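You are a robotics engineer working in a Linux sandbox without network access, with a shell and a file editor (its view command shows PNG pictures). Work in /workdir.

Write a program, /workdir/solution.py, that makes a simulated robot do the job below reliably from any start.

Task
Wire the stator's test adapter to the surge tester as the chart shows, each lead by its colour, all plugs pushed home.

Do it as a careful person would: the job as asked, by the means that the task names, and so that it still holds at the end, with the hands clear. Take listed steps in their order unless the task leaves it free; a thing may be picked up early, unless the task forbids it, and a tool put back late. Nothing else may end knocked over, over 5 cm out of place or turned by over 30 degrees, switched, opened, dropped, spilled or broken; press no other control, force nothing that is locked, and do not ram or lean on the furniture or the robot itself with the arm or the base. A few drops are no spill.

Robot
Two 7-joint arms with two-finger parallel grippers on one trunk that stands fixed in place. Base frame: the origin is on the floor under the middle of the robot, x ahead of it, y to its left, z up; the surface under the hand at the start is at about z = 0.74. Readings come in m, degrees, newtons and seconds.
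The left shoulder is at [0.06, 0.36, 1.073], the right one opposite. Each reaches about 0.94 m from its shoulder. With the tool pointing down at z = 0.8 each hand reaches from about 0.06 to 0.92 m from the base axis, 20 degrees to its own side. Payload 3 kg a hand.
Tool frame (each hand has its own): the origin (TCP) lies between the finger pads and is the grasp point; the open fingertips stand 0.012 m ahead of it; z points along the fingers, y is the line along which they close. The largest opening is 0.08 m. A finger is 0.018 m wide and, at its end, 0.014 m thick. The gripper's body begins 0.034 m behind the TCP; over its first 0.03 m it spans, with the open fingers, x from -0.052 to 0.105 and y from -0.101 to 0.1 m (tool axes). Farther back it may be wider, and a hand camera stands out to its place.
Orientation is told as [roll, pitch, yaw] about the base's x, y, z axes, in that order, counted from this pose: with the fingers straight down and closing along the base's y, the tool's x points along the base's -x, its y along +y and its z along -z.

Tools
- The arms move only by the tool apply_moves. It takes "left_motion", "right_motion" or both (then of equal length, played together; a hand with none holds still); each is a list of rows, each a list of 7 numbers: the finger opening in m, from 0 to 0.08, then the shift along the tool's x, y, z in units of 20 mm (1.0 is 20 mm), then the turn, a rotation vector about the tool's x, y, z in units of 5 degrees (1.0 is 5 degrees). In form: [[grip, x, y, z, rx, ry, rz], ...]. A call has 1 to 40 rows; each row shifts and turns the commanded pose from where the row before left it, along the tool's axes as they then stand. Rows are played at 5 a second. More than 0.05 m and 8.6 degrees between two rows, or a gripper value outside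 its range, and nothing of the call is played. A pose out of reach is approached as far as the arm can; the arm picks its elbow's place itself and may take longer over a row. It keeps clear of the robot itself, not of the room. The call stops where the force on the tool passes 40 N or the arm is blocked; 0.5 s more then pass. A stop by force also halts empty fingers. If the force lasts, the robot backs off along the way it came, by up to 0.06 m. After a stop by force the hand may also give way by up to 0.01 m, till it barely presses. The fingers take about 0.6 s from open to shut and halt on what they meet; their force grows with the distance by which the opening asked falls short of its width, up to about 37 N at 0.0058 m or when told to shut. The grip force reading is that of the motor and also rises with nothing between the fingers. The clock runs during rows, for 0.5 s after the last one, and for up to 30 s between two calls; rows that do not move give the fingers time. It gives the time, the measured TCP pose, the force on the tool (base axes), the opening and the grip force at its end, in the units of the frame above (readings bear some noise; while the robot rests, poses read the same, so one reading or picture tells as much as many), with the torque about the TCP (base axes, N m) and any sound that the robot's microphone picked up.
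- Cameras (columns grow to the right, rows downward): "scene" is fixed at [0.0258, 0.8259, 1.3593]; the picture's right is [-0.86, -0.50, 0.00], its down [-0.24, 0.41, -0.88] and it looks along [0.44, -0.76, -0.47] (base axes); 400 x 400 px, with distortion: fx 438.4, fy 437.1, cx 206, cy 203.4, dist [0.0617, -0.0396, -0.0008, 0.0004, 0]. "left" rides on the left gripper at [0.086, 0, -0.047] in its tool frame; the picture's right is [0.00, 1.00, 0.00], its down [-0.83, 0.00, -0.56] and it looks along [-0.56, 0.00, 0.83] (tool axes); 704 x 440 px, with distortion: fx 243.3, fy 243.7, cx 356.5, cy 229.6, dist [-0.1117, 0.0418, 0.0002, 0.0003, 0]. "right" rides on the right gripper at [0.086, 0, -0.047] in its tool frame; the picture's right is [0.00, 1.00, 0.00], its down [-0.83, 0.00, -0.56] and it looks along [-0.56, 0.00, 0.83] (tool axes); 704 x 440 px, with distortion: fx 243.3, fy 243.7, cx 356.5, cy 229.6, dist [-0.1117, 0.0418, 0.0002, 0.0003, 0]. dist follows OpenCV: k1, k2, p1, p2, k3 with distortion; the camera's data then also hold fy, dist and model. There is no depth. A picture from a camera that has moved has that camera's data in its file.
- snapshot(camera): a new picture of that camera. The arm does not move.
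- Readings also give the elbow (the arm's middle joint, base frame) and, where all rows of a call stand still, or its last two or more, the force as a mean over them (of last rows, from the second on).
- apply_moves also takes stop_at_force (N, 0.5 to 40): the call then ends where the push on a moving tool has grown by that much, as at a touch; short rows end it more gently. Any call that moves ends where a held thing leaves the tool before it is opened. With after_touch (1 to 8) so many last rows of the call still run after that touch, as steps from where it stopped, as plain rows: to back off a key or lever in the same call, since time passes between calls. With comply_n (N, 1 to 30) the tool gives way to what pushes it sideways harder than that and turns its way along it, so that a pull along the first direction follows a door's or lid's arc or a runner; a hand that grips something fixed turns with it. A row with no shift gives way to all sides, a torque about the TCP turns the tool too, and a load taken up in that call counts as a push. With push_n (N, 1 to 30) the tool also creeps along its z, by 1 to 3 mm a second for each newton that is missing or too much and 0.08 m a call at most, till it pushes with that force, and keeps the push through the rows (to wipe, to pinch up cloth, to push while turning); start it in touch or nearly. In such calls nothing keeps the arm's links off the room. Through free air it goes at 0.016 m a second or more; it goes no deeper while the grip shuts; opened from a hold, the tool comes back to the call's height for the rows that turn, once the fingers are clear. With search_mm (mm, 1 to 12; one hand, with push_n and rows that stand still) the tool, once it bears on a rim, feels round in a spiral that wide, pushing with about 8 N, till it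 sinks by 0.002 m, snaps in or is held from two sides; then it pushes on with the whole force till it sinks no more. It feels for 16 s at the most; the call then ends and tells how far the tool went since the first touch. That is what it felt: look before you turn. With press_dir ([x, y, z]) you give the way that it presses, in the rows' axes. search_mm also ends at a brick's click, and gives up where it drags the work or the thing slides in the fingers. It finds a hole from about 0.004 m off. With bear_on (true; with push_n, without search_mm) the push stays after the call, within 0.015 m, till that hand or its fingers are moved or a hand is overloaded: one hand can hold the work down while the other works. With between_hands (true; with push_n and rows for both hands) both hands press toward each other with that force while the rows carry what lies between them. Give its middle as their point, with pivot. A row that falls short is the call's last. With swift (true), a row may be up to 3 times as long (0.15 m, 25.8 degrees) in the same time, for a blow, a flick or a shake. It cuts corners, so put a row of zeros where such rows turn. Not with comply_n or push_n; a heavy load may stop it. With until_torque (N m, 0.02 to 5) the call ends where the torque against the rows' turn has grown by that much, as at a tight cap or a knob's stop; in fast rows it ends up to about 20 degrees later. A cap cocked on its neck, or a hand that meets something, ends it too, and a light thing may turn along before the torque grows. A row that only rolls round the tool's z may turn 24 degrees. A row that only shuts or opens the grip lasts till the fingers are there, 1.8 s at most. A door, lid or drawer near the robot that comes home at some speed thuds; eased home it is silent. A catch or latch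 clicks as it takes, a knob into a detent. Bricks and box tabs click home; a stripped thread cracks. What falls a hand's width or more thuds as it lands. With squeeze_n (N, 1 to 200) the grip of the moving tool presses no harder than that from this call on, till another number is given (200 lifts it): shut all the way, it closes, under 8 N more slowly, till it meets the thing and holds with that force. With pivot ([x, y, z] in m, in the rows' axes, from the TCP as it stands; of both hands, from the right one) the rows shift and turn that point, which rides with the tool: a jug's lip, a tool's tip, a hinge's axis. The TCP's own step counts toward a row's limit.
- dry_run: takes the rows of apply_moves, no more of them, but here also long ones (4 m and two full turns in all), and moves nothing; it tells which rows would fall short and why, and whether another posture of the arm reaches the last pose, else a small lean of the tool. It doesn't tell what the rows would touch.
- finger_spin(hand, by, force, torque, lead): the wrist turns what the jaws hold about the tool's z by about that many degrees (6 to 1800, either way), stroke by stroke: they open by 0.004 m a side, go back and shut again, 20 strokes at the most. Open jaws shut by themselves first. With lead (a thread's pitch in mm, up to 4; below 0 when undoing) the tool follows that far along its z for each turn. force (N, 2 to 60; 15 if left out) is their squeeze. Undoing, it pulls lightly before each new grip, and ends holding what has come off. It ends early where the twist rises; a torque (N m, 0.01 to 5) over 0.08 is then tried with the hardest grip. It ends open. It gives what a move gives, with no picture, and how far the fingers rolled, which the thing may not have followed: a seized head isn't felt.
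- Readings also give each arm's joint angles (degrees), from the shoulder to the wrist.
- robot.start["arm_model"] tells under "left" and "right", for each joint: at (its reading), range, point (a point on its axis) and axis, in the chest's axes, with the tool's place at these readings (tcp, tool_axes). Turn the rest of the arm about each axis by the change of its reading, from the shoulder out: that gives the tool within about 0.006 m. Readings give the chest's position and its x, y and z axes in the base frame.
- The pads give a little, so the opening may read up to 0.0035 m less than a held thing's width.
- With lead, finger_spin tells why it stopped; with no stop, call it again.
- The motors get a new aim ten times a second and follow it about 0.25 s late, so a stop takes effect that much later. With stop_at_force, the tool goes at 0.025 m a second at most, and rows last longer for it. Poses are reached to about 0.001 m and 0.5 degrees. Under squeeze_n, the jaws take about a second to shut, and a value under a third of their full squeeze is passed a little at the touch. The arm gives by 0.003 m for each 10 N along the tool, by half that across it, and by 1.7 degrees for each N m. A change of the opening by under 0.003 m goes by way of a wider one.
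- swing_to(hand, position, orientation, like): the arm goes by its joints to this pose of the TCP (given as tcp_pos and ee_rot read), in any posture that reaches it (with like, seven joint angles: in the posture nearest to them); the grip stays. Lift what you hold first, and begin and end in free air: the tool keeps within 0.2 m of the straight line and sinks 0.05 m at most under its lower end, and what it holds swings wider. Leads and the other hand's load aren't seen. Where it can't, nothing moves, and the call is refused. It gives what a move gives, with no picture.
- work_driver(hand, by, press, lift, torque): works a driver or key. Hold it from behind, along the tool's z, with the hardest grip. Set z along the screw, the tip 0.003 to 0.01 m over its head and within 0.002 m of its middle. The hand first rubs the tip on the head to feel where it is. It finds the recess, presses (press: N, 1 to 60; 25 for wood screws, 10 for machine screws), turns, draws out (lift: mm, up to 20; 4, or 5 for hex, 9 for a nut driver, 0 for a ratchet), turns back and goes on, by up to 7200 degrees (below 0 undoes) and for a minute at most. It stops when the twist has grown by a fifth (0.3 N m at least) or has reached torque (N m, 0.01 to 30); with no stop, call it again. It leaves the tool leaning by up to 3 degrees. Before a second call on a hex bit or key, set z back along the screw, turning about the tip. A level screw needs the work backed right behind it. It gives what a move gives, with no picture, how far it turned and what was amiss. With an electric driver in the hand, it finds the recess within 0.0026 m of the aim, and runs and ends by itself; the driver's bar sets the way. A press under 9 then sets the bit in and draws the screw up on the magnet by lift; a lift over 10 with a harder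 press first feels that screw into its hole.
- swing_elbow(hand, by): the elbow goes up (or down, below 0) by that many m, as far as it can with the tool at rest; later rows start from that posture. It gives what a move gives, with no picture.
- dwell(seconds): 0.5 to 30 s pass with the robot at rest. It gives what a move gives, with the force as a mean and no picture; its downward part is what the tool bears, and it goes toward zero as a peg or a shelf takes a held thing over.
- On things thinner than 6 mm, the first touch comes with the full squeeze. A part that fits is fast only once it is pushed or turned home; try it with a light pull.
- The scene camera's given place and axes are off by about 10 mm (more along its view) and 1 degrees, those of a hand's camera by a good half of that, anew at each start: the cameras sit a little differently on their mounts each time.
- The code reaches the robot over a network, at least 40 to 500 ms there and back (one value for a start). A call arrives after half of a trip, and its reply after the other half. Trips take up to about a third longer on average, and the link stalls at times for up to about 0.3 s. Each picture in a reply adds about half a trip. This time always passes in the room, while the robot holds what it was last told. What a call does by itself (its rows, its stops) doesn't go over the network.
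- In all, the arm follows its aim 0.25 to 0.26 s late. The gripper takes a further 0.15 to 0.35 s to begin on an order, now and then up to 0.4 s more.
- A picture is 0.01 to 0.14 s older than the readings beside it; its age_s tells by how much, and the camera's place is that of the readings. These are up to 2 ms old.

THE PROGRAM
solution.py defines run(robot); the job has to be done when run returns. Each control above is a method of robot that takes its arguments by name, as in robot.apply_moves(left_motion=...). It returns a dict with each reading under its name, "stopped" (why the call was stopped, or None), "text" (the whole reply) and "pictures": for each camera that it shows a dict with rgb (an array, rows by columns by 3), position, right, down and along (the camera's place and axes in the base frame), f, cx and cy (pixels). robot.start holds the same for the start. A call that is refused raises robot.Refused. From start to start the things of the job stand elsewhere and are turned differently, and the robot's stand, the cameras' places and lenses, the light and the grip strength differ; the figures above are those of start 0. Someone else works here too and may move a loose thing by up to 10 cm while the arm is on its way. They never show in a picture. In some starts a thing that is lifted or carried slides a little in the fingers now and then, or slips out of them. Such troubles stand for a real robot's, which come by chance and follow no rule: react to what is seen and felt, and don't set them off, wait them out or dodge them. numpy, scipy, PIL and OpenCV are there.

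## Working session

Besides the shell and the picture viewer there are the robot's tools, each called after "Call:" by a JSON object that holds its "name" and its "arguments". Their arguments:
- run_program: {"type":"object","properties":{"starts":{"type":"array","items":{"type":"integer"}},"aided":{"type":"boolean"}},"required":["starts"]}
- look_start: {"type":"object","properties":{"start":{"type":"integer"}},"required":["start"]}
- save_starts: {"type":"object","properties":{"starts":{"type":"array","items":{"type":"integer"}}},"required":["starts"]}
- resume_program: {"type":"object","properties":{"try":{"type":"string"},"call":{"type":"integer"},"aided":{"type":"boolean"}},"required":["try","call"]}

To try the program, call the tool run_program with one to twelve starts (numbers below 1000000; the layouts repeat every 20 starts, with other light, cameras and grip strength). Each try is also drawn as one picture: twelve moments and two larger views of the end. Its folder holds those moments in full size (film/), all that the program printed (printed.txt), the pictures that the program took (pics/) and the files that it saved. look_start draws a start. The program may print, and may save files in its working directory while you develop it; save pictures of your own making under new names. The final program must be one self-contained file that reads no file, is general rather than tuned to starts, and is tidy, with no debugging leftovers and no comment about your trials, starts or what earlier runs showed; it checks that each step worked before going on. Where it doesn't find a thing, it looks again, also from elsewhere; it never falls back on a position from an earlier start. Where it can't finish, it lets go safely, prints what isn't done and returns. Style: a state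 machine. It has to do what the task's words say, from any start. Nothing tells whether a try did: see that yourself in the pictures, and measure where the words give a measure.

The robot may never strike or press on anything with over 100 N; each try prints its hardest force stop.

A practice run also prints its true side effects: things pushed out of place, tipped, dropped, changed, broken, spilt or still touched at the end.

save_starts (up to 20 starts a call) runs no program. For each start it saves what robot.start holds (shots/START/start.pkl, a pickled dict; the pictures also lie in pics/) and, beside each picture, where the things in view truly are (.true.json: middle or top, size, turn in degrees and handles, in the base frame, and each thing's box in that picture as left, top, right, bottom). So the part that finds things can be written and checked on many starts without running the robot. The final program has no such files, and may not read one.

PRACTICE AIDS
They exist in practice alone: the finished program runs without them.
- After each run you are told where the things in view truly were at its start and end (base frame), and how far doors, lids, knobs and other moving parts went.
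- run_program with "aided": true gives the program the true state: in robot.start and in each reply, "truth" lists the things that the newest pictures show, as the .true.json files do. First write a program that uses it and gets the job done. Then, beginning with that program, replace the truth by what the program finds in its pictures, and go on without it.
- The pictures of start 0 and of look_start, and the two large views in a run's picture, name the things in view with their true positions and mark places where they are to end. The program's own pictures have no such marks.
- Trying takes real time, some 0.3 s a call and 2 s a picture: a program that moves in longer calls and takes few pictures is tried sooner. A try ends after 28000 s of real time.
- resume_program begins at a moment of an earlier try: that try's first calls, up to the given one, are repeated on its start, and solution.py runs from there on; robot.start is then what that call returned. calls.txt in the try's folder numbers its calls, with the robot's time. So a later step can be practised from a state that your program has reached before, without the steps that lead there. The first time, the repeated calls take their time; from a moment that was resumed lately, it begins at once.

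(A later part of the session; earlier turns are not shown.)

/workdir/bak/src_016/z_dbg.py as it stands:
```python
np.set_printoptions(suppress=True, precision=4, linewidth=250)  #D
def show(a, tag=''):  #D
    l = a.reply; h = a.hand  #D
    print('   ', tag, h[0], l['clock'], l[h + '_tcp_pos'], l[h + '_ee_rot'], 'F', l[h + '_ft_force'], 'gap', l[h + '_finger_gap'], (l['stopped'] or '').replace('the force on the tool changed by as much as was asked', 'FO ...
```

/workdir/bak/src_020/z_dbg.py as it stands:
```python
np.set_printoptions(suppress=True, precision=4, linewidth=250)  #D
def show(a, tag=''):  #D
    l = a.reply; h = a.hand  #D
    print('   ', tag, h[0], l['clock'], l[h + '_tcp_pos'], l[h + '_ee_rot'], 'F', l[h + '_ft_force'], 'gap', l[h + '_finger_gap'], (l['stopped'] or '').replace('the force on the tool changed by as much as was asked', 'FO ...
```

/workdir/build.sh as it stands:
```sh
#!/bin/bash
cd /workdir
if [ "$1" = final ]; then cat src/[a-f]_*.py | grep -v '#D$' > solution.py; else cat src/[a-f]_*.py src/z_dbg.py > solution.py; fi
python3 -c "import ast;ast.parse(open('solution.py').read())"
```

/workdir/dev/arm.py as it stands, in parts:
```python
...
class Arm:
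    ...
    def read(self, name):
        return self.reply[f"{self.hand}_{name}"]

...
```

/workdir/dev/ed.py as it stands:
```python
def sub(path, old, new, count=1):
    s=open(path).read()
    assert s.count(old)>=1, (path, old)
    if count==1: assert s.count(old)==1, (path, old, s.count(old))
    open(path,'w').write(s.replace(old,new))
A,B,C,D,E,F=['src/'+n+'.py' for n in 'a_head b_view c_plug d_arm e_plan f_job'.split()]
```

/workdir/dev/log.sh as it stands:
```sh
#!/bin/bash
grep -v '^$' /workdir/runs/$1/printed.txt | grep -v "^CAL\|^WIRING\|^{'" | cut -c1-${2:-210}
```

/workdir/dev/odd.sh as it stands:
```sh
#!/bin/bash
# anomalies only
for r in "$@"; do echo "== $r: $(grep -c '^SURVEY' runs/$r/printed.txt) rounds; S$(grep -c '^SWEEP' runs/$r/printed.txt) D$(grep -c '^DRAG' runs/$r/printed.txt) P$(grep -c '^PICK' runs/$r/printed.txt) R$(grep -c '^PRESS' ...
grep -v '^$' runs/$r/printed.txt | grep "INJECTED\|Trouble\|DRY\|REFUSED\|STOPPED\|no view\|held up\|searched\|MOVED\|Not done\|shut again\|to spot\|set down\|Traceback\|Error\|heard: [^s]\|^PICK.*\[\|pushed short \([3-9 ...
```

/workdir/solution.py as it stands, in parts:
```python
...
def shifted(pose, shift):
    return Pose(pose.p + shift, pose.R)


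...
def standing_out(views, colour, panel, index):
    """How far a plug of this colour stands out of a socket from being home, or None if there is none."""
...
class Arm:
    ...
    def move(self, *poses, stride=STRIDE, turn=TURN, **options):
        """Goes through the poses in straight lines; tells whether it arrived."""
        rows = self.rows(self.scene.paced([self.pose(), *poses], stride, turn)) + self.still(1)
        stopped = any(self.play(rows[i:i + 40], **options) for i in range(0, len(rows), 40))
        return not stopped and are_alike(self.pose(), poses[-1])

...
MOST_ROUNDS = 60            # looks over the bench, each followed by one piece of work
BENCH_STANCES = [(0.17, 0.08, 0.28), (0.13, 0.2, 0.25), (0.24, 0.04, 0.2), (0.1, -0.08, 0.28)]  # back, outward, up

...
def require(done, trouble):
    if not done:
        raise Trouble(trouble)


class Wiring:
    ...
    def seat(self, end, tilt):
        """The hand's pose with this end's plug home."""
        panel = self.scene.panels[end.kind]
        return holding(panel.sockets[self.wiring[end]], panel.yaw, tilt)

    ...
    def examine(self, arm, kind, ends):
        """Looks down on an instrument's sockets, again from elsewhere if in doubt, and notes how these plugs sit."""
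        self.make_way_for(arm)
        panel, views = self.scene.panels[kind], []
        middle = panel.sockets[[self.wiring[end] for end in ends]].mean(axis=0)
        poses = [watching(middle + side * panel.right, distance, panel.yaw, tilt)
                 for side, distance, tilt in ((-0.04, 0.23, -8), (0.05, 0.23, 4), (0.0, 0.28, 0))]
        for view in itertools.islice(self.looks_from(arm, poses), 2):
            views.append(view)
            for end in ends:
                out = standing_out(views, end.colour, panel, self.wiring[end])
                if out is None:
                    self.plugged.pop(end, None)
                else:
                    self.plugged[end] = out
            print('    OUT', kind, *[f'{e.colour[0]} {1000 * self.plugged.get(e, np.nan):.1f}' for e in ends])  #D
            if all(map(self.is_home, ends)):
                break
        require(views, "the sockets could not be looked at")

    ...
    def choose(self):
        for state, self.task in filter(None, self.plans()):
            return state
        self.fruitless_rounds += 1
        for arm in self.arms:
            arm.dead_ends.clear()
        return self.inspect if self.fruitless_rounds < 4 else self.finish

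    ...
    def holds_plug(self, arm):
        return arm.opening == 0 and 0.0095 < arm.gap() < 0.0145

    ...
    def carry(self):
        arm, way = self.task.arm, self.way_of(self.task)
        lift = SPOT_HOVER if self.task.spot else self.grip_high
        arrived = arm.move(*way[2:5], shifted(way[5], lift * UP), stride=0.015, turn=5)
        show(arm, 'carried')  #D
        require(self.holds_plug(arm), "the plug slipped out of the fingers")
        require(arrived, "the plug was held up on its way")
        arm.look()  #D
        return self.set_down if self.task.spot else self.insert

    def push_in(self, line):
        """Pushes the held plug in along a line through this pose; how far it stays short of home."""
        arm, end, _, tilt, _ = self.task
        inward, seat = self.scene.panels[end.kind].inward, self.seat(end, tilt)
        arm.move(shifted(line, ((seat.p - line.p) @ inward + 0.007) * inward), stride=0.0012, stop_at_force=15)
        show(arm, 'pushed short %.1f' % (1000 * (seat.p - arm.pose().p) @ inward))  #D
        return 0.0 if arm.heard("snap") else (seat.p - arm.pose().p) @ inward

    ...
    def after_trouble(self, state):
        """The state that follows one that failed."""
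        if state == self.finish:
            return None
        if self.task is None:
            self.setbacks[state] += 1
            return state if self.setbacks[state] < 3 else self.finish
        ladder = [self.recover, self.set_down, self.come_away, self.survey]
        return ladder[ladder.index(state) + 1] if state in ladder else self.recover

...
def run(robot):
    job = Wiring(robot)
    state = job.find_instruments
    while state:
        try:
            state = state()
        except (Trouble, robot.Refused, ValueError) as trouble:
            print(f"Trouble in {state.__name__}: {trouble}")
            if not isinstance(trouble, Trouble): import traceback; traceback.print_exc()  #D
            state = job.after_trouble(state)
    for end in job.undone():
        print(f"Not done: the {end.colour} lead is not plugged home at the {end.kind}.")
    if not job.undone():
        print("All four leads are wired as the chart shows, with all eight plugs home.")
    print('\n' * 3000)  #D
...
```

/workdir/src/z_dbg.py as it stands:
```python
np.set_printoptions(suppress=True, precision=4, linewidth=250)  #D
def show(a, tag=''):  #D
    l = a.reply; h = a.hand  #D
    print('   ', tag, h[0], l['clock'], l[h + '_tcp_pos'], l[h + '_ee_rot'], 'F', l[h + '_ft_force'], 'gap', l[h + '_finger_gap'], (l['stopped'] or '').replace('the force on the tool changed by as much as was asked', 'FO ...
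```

```bash
cd /workdir; W=140 dev/odd.sh $(cd runs; ls -d 023_*) | grep -v "DRY\|REFUSED"; grep -c "All four" runs/023_*/printed.txt; grep -h "^INJECT " runs/023_*/printed.txt
```

```text
== 023_start64: 24 rounds; S4 D5 P12 R1 via3
INJECTED MOVE
Trouble in approach: the plug is no longer where it was
INJECTED BLIND
INJECTED CHART
CHART MOVED
INJECTED MISS
    pushed short 13.7 r 371.6 [0.5437, -0.2748, 0.8141] [0.5, -19.7, -0.5] F [-1.7, -0.6, 0.6] gap 0.0121 row 10: FORCE 
    searched short 12.6 r 390.5 [0.5448, -0.2748, 0.8192] [0.3, -19.8, -0.2] F [-7.0, 2.7, -0.7] gap 0.0121  ['the right tool went since the
    pushed short 11.6 r 392.5 [0.5458, -0.2755, 0.821] [0.3, -19.5, -0.2] F [-2.4, -0.3, 0.6] gap 0.0122 row 5: FORCE 
Trouble in insert: the pin did not find its socket
    to spot [ 0.45   -0.3068  0.7561]
    set down r 404.3 [0.4492, -0.3065, 0.7608] [0.8, -19.9, -79.1] F [0.5, -0.9, 1.6] gap 0.0122 row 12: FORCE 
INJECTED MISS
    pushed short 12.7 r 914.6 [0.5437, -0.4545, 0.8162] [0.0, -19.6, -0.2] F [-1.6, 0.3, 0.4] gap 0.0121 row 14: FORCE 
    searched short 2.5 r 929.9 [0.5539, -0.4553, 0.8108] [0.4, -17.5, -0.4] F [0.6, -0.5, -1.1] gap 0.0121 row 5: it sank and bears again, o
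    pushed short 3.6 r 971.1 [0.5528, -0.4546, 0.7994] [-0.2, -19.5, -0.2] F [1.3, -1.2, 0.5] gap 0.0122 row 8: FORCE 
Trouble in grip_again: the plug does not go home
    to spot [ 0.4347 -0.4344  0.7561]
    set down r 985.3 [0.4339, -0.4348, 0.7589] [0.0, -19.5, -45.3] F [-0.2, -0.2, 0.7] gap 0.0123 row 14: FORCE 
   no view left [ 0.5203 -0.3246  0.9202]
Trouble in release: the plug did not stay in its socket
== 023_start67: 16 rounds; S2 D1 P11 R1 via1
INJECTED BLIND
INJECTED CHART
CHART MOVED
INJECTED MISS
    pushed short 14.8 l 253.9 [0.5919, 0.0157, 0.8138] [0.7, -27.6, -0.7] F [-2.8, 0.6, -0.3] gap 0.0121 row 11: FORCE 
    searched short 14.6 l 272.4 [0.5921, 0.0135, 0.8207] [0.2, -27.6, -0.3] F [-7.6, 2.5, -0.2] gap 0.0121  ['the left tool went since the f
    pushed short 14.7 l 274.6 [0.592, 0.0127, 0.8209] [0.2, -27.6, -0.2] F [-2.1, -0.3, -0.3] gap 0.0123 row 7: FORCE 
Trouble in insert: the pin did not find its socket
    to spot [0.4545 0.1462 0.7562]
    set down l 285.1 [0.457, 0.1476, 0.7576] [-0.4, -28.2, 44.8] F [0.2, 0.0, -0.6] gap 0.0121  
INJECTED MOVE
Trouble in approach: the plug is no longer where it was
INJECTED MISS
    pushed short 14.3 r 695.2 [0.5929, 0.1064, 0.813] [0.2, -27.9, -0.4] F [-2.9, -0.5, 0.5] gap 0.0122 row 13: FORCE 
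    searched short 14.0 r 713.8 [0.5932, 0.106, 0.8189] [-0.1, -27.9, 0.1] F [-7.6, 3.1, 1.3] gap 0.0122  ['the right tool went since the fi
    pushed short 14.1 r 715.9 [0.5931, 0.1063, 0.819] [-0.2, -27.5, 0.0] F [-1.7, -0.2, 0.5] gap 0.0122 row 6: FORCE 
Trouble in insert: the pin did not find its socket
    to spot [0.4097 0.1688 0.7562]
    set down r 730.7 [0.4098, 0.1685, 0.7566] [0.1, -28.2, 78.4] F [0.2, -0.1, -0.5] gap 0.0121  
    pushed short 3.9 r 837.3 [0.6033, 0.1053, 0.7982] [-0.1, -27.2, -0.3] F [-1.4, 0.0, -2.4] gap 0.0119 row 21: FORCE 
== 023_start70: 29 rounds; S13 D3 P11 R1 via1
    held up r 93.3 [0.5413, -0.066, 0.7577] [0.1, -15.8, 0.0] F [-1.2, 0.3, 3.7] gap 0.0 row 31: FORCE 
INJECTED CHART
CHART MOVED
INJECTED BLIND
    held up r 250.2 [0.5839, -0.3757, 0.7549] [-0.4, -25.2, 0.0] F [-1.8, 1.8, 1.5] gap 0.0 row 6: FORCE 
    pushed short 10.1 r 360.6 [0.6462, 0.0208, 0.7999] [-0.2, -27.7, -0.5] F [-2.1, -0.6, 1.3] gap 0.0123 row 11: FORCE 
    searched short -2.5 r 366.0 [0.6588, 0.02, 0.8005] [-1.1, -27.3, 0.7] F [-1.3, -0.3, 0.5] gap 0.0123 row 5: it sank and bears again, or 
INJECTED MOVE
Trouble in approach: the plug is no longer where it was
INJECTED MISS
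    pushed short 14.3 r 703.2 [0.6426, -0.1737, 0.8128] [-0.1, -19.9, -0.2] F [-1.9, 0.9, 0.8] gap 0.0118 row 10: FORCE 
    searched short 13.7 r 721.3 [0.6432, -0.1677, 0.8133] [0.0, -19.4, -0.3] F [-7.6, 0.9, -2.5] gap 0.0118  ['the right tool went since the
    pushed short 14.1 r 723.0 [0.6428, -0.1676, 0.8143] [0.2, -19.3, -0.3] F [-3.1, 0.0, -0.1] gap 0.0118 row 5: FORCE 
Trouble in insert: the pin did not find its socket
    to spot [ 0.5354 -0.3344  0.7557]
    set down r 735.5 [0.5352, -0.334, 0.7567] [-0.1, -19.9, -45.1] F [-0.2, 0.5, 0.1] gap 0.0118  
INJECTED MISS
    pushed short 13.9 r 773.2 [0.643, -0.1743, 0.8143] [-0.3, -19.8, 0.2] F [-1.3, -0.6, 0.6] gap 0.0121 row 12: FORCE 
    searched short 13.6 r 791.6 [0.6433, -0.1757, 0.8204] [-0.1, -19.7, 0.3] F [-9.0, 2.8, 1.0] gap 0.0121  ['the right tool went since the 
    pushed short 13.7 r 793.1 [0.6432, -0.1761, 0.8202] [-0.1, -19.4, 0.3] F [-2.7, 0.5, 0.0] gap 0.0121 row 4: FORCE 
Trouble in insert: the pin did not find its socket
    to spot [ 0.5354 -0.3344  0.7557]
    set down r 803.2 [0.5358, -0.3352, 0.7576] [0.4, -20.4, -45.6] F [0.4, -0.1, -0.2] gap 0.0121  
    held up l 918.9 [0.4264, -0.1156, 0.7569] [-0.1, -20.5, 0.0] F [3.9, -0.5, 1.7] gap 0.0002 row 9: FORCE 
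    held up l 940.6 [0.4262, -0.0842, 0.7583] [0.0, -23.3, 0.0] F [3.0, 0.9, 1.6] gap 0.0002 row 7: FORCE 
== 023_start76: 16 rounds; S2 D0 P11 R2 via5
    held up r 131.8 [0.4389, 0.1532, 0.7567] [0.7, -15.9, -0.5] F [0.4, -0.2, -0.1] gap 0.0 row 31: FORCE 
INJECTED CHART
CHART MOVED
INJECTED BLIND
    pushed short 10.3 r 397.6 [0.546, 0.2116, 0.7993] [-0.7, -27.7, -0.1] F [-0.7, -0.9, 0.3] gap 0.012 row 13: FORCE 
    searched short -0.9 r 402.1 [0.5572, 0.2104, 0.8005] [-1.0, -26.8, 0.2] F [2.3, 1.3, -0.8] gap 0.012 row 5: it sank and bears again, or 
INJECTED MISS
    pushed short 15.2 r 501.0 [0.5409, -0.1196, 0.816] [0.1, -19.8, -0.1] F [-3.4, 0.6, -0.1] gap 0.0124 row 9: FORCE 
    searched short 13.5 r 519.6 [0.5426, -0.1172, 0.821] [-0.4, -19.5, 0.6] F [-8.5, 0.5, -0.7] gap 0.0124  ['the right tool went since the 
    pushed short 13.7 r 521.6 [0.5424, -0.1172, 0.821] [-0.3, -19.7, 0.3] F [-2.5, -0.2, -0.5] gap 0.0124 row 6: FORCE 
Trouble in insert: the pin did not find its socket
    to spot [ 0.3585 -0.1824  0.7553]
    set down r 534.6 [0.3605, -0.1824, 0.7628] [0.1, -20.0, -78.8] F [0.6, 0.6, -0.3] gap 0.0124 row 11: FORCE 
INJECTED MISS
    pushed short 12.3 r 640.5 [0.5441, 0.1215, 0.8146] [-0.1, -27.7, 0.0] F [-2.5, 0.5, 1.1] gap 0.012 row 12: FORCE 
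    searched short 12.1 r 659.2 [0.5443, 0.1272, 0.815] [0.0, -27.6, 0.1] F [-7.4, -1.0, -2.6] gap 0.012  ['the right tool went since the fi
    pushed short 12.1 r 661.1 [0.5443, 0.1276, 0.816] [-0.3, -27.1, -0.1] F [-2.8, 0.2, -0.1] gap 0.012 row 6: FORCE 
Trouble in insert: the pin did not find its socket
    to spot [0.359  0.2129 0.7558]
    set down r 677.5 [0.3597, 0.2126, 0.7583] [-0.1, -27.9, 78.5] F [-0.3, 0.1, -0.4] gap 0.012  
INJECTED MOVE
Trouble in approach: the plug is no longer where it was
   no view right [0.5479 0.2955 0.9301]
runs/023_start64/printed.txt:1
runs/023_start67/printed.txt:1
runs/023_start70/printed.txt:1
runs/023_start76/printed.txt:1
INJECT {'miss': 8, 'miss2': 2, 'moved': 1, 'chart': 5, 'blind': 5}
INJECT {'miss': 2, 'miss2': 8, 'moved': 4, 'chart': 3, 'blind': 3}
INJECT {'miss': 6, 'miss2': 5, 'moved': 3, 'chart': 4, 'blind': 5}
INJECT {'miss': 6, 'miss2': 4, 'moved': 7, 'chart': 2, 'blind': 4}
```

```bash
cd /workdir && dev/log.sh 023_start64 200 | grep -v "^    close\|carried\|DRY\|via" | tail -32 | sed 's/stopped in row/row/; s/ 0\.0[0-9])/)/g'; echo; dev/log.sh 023_start70 210 | grep "^SURVEY\|^SWEEP\|^DRAG\|^PICK\|held" | sed 's/ 0\.0[0-9])/)/g; s/0\.\([0-9][0-9][0-9]\)/\1/g' | tail -22
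```

```text
PICK left red adapter 20 
    touched l 1016.3 [0.4096, -0.3153, 0.7583] [-0.1, -19.9, -27.8] F [0.3, -1.3, 1.4] gap 0.023 row 12 (left hand): FORCE 
    shut l 1019.5 [0.4087, -0.315, 0.759] [-0.1, -19.9, -27.8] F [0.1, 0.6, 1.6] gap 0.0121  
    pushed short 0.8 l 1032.7 [0.5566, -0.2755, 0.8021] [0.6, -20.0, -0.5] F [-3.0, 0.6, -0.6] gap 0.0123 row 22 (left hand): FORCE ['heard: snap']
    OUT adapter r 2.8
   no view left [ 0.5203 -0.3246  0.9202]
    OUT adapter r nan
Trouble in release: the plug did not stay in its socket
SURVEY 21 1048.9 g(0.453 -0.454 -46) b(0.523 -0.337 -28)
    ga:1.25/0/3
PICK right green adapter 28 
    shut r 1072.2 [0.4333, -0.4333, 0.7551] [0.1, -28.3, -47.3] F [0.1, -0.2, 3.3] gap 0.0124  
    pushed short 0.6 r 1086.6 [0.5558, -0.4549, 0.7988] [0.0, -27.8, -0.2] F [-0.8, -1.1, -0.7] gap 0.0124 row 23 (right hand): FORCE ['heard: snap']
    OUT adapter g -0.7
SURVEY 22 1103.1 b(0.523 -0.337 -28)
   
    OUT tester r 0.7 y 0.7 g 0.7 b 0.0
    OUT adapter r 0.8 y 0.2 g -0.5 b nan
    OUT adapter r 0.4 y 0.1 g -0.5 b nan
SURVEY 23 1162.0 b(0.523 -0.335 -29)
    ba:0.84/299/0
SWEEP left blue adapter [ 0.421  -0.3823  0.7566] [ 0.361  -0.3819  0.7556]
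    touched l 1177.5 [0.4198, -0.3864, 0.7586] [-0.2, -30.0, -0.1] F [0.7, -0.1, 2.4] gap 0.0002 row 10 (left hand): FORCE 
SURVEY 24 1205.6 b(0.472 -0.354 -34)
    ba:0.85/509/3
PICK right blue adapter 28 
    shut r 1244.4 [0.452, -0.3358, 0.7575] [-0.2, -28.1, -35.5] F [0.3, 1.0, 0.5] gap 0.0124  
    pushed short -0.9 r 1259.0 [0.5578, -0.3649, 0.801] [-0.3, -27.9, -0.1] F [-0.4, 0.3, -0.3] gap 0.0122 row 22 (right hand): FORCE ['heard: snap']
    OUT adapter b -0.6
    OUT tester r 0.6 y 0.7 g 0.7 b 0.2
    OUT adapter r 0.9 y 0.5 g -0.2 b -0.4
All four leads are wired as the chart shows, with all eight plugs home.

PICK right red adapter 20 
SURVEY 20 813.4 g(466 233 78) g(478 -504 -90) r(566 -378 -56) y(512 -305 -69)
PICK right yellow adapter 20 
SURVEY 21 857.0 g(466 233 78) g(478 -503 -92) r(634 -335 -125)
SWEEP left red adapter [ 5308 -1231  7562] [ 4708 -123   7553]
SURVEY 22 876.7 g(466 233 78) g(478 -503 -91) r(617 -328 -76)
SWEEP left red adapter [ 506  -1418  7562] [ 446  -1417  7553]
SURVEY 23 901.1 g(465 228 80) g(478 -503 -91) r(583 -308 -75)
SWEEP left red adapter [ 4578 -1159  7562] [ 3978 -1159  7553]
    held up l 918.9 [4264, -1156, 7569] [-0.1, -20.5, 0.0] F [3.9, -0.5, 1.7] gap 0002 stopped in row 9 (left hand): FORCE 
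SURVEY 24 923.8 g(465 225 81) g(478 -502 -92) r(562 -303 -75)
SWEEP left red adapter [ 447  -0857  7562] [ 387  -0856  7553]
    held up l 940.6 [4262, -0842, 7583] [0.0, -23.3, 0.0] F [3.0, 0.9, 1.6] gap 0002 stopped in row 7 (left hand): FORCE 
SURVEY 25 945.3 g(465 225 81) g(478 -502 -91) r(547 -302 -85)
SWEEP right red adapter [ 553  -2354  7563] [ 493  -2354  7553]
SURVEY 26 973.6 g(464 225 81) g(480 -504 -85) r(469 -292 -126)
PICK left green tester 28 
SURVEY 27 1014.2 g(472 -445 -79) r(469 -292 -126)
PICK right green adapter 20 
SURVEY 28 1061.7 r(461 -344 -134)
PICK right red adapter 20 
SURVEY 29 1114.7
```

```bash
cd /workdir && dev/log.sh 023_start64 190 | grep "^SURVEY\|^SWEEP\|^DRAG\|^PICK\|^PRESS\|held\|OUT\|pushed\|Trouble" | sed 's/ 0\.0[0-9])/)/g; s/stopped in row/row/' | tail -52 | head -38
```

```text
DRAG right red tester [0.3813 0.0406 0.768 ] [0.4129 0.036  0.768 ]
SURVEY 12 599.6 g(0.434 0.129 53) r(0.391 0.056 86) g(0.374 -0.596 -95) b(0.372 0.070 81) r(0.451 -0.341 -78)
DRAG right red tester [0.3752 0.0542 0.768 ] [0.3436 0.0593 0.768 ]
SURVEY 13 635.3 g(0.434 0.129 53) r(0.391 0.056 86) g(0.374 -0.596 -95) b(0.366 0.072 79) r(0.451 -0.341 -78)
DRAG right red tester [0.3688 0.0559 0.768 ] [0.3374 0.0619 0.768 ]
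SURVEY 14 671.0 g(0.434 0.129 53) r(0.391 0.056 86) g(0.374 -0.596 -95) b(0.356 0.074 79) r(0.452 -0.341 -77)
DRAG right blue tester [0.3587 0.058  0.768 ] [0.3273 0.0642 0.768 ]
SURVEY 15 706.6 g(0.434 0.129 53) r(0.391 0.056 86) g(0.374 -0.596 -95) b(0.347 0.076 79) r(0.452 -0.341 -77 0.10)
PICK left blue tester 28 
    pushed short -0.5 l 742.0 [0.5568, -0.08, 0.8002] [-0.1, -28.0, -0.3] F [-0.5, 1.1, -0.1] gap 0.0122 row 23 (left hand): FORCE ['heard: snap']
    OUT tester b -0.8
SURVEY 16 753.2 g(0.434 0.129 53) r(0.391 0.056 86) g(0.374 -0.596 -95) r(0.452 -0.341 -78 0.10)
PICK right red tester 28 
    pushed short -3.4 r 799.1 [0.5602, 0.0102, 0.8032] [-0.1, -28.1, -0.4] F [-7.5, -0.4, 3.2] gap 0.0121  ['heard: snap']
    OUT tester r -0.3
SURVEY 17 819.1 g(0.433 0.129 54) g(0.374 -0.596 -95)
PICK right green tester 28 
    pushed short -1.0 r 858.2 [0.558, 0.0553, 0.8033] [-0.1, -27.4, -0.2] F [-0.7, -0.7, -0.2] gap 0.0123 row 20 (right hand): FORCE ['heard: snap']
    OUT tester g 0.1
SURVEY 18 878.2 g(0.377 -0.574 -88)
PICK right green adapter 20 
    pushed short 12.7 r 914.6 [0.5437, -0.4545, 0.8162] [0.0, -19.6, -0.2] F [-1.6, 0.3, 0.4] gap 0.0121 row 14 (right hand): FORCE 
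    searched short 2.5 r 929.9 [0.5539, -0.4553, 0.8108] [0.4, -17.5, -0.4] F [0.6, -0.5, -1.1] gap 0.0121 row 5 (right hand): it sank and bears again, or is held from two sides [
    pushed short 2.4 r 932.0 [0.554, -0.4552, 0.8108] [0.3, -17.1, -0.5] F [-1.4, -1.5, 0.2] gap 0.0121 row 6 (right hand): FORCE 
    OUT adapter g 6.6
    OUT adapter g 6.0
SURVEY 19 951.3
PRESS right green adapter
    pushed short 3.6 r 971.1 [0.5528, -0.4546, 0.7994] [-0.2, -19.5, -0.2] F [1.3, -1.2, 0.5] gap 0.0122 row 8 (right hand): FORCE 
Trouble in grip_again: the plug does not go home
SURVEY 20 999.4 g(0.451 -0.455 -47) r(0.436 -0.328 -26)
PICK left red adapter 20 
    pushed short 0.8 l 1032.7 [0.5566, -0.2755, 0.8021] [0.6, -20.0, -0.5] F [-3.0, 0.6, -0.6] gap 0.0123 row 22 (left hand): FORCE ['heard: snap']
    OUT adapter r 2.8
    OUT adapter r nan
Trouble in release: the plug did not stay in its socket
SURVEY 21 1048.9 g(0.453 -0.454 -46) b(0.523 -0.337 -28)
PICK right green adapter 28 
```

```bash
cd /workdir && cp -r src bak/src_023 && python3 - <<'EOF'
exec(open('dev/ed.py').read())
sub(F,'''            views.append(view)
            for end in ends:
                out = standing_out(views, end.colour, panel, self.wiring[end])
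                if out is None:
                    self.plugged.pop(end, None)
                else:
                    self.plugged[end] = out
''','''            if not views:
                self.plugged = {end: out for end, out in self.plugged.items() if end not in ends}
            views.append(view)
            for end in ends:
                out = standing_out(views, end.colour, panel, self.wiring[end])
                if out is not None:
                    self.plugged[end] = out
''')
sub(F,'''        arm.move(shifted(line, ((seat.p - line.p) @ inward + 0.007) * inward), stride=0.0012, stop_at_force=15)
''','''        require(self.holds_plug(arm), "the plug slipped out of the fingers")
        arm.move(shifted(line, ((seat.p - line.p) @ inward + 0.007) * inward), stride=0.0012, stop_at_force=15)
        require(self.holds_plug(arm), "the plug slipped out of the fingers")
''')
sub(F,'''        if self.task is None:
            self.setbacks[state] += 1
            return state if self.setbacks[state] < 3 else self.finish
''','''        if state in (self.survey, self.choose, self.inspect):
            self.fruitless_rounds += 1
            return self.survey if self.fruitless_rounds < MOST_FRUITLESS else self.finish
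        if self.task is None:
            self.setbacks[state] += 1
            return state if self.setbacks[state] < 3 else self.finish
''')
sub(F,'self.fruitless_rounds < 4','self.fruitless_rounds < MOST_FRUITLESS')
sub(F,'''BENCH_STANCES =''','''MOST_FRUITLESS = 4          # of these that lead to no work, since the last plug went in
BENCH_STANCES =''')
sub(F,'''except (Trouble, robot.Refused, ValueError) as trouble:''','''except (Trouble, robot.Refused, ValueError, cv2.error) as trouble:''')
EOF
./build.sh final && wc solution.py && awk 'length>120{print FILENAME":"FNR": "length}' solution.py | tr '\n' ' '; python3 -m pyflakes solution.py 2>&1 | head; python3 -m pycodestyle --max-line-length=120 solution.py 2>&1 | head -5; grep -n "print(" solution.py; awk 'length>120' src/[a-f]_*.py | grep -v '#D$'
```

```text
 1456  8447 72741 solution.py
solution.py:87: 123 solution.py:174: 125 solution.py:347: 125 solution.py:426: 123 solution.py:757: 121 solution.py:906: 121 solution.py:912: 125 solution.py:1019: 122 solution.py:1043: 124 solution.py:1074: 122 solution.py:1208: 123 solution.py:1298: 125 
python3.13: No module named pyflakes
python3.13: No module named pycodestyle
576:def footprint(plug):
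862:            if other is not plug and count_within(footprint(other), plug.p, plug.yaw, *FINGER_ZONE)]
912:        lane = [count_within(footprint(other), middle, yaw, -DRAG - 0.004, 0, 0.026) for other in plugs if other is not plug]
1178:            footprint(plug) for plug in self.plugs if np.linalg.norm(plug.p - origin) > 0.03)])
1451:            print(f"Trouble in {state.__name__}: {trouble}")
1454:        print(f"Not done: the {end.colour} lead is not plugged home at the {end.kind}.")
1456:        print("All four leads are wired as the chart shows, with all eight plugs home.")
        count = int(np.ceil(max(np.linalg.norm(b.p - a.p) / stride, np.degrees(np.linalg.norm(spin)) / turn, 0.01) - 1e-6))
        return np.min([points[..., 2] - self.bench] + [block.distance(points) for block in self.blocks + self.stubs], axis=0)
                {kind: Panel(kind, [*x[12 + 3 * i:14 + 3 * i], x[18]], x[14 + 3 * i]) for i, kind in enumerate(INSTRUMENTS)})
            name = glyph(view.sample(view.grey, grid(row + column * chart.right, chart.right, -chart.slope, across, down)))
            if self.chain.swing_is_clear(start, via, self.scene) and self.chain.swing_is_clear(via, posture, self.scene):
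    """Ways for the shut fingertips to bear on a plug's far edge and draw it aside, each with the plug as it will lie."""
        lane = [count_within(footprint(other), middle, yaw, -DRAG - 0.004, 0, 0.026) for other in plugs if other is not plug]
        stances = [(0.15, 0.29, 8), (0.22, 0.38, 0), (0.1, 0.22, 20), (0.26, 0.15, 20), (0.26, 0.0, 0), (0.26, -0.3, -30)]
                poses = [watching(panels[which].centre, distance, panels[which].yaw + yaw * arm.side, tilt, roll * arm.side)
            aimed(at_height(panel.centre - back * panel.inward - outward * arm.side * panel.right, self.scene.bench + up),
        return self.best_pick(Pick(None, end, plug, tilt, spot) for tilt in (0, 14, 28) if has_room(plug, tilt, self.scene)
        found = [near for near in found if np.linalg.norm(near.p - plug.p) < 0.02 and abs(wrapped(near.yaw - plug.yaw)) < 20]
```

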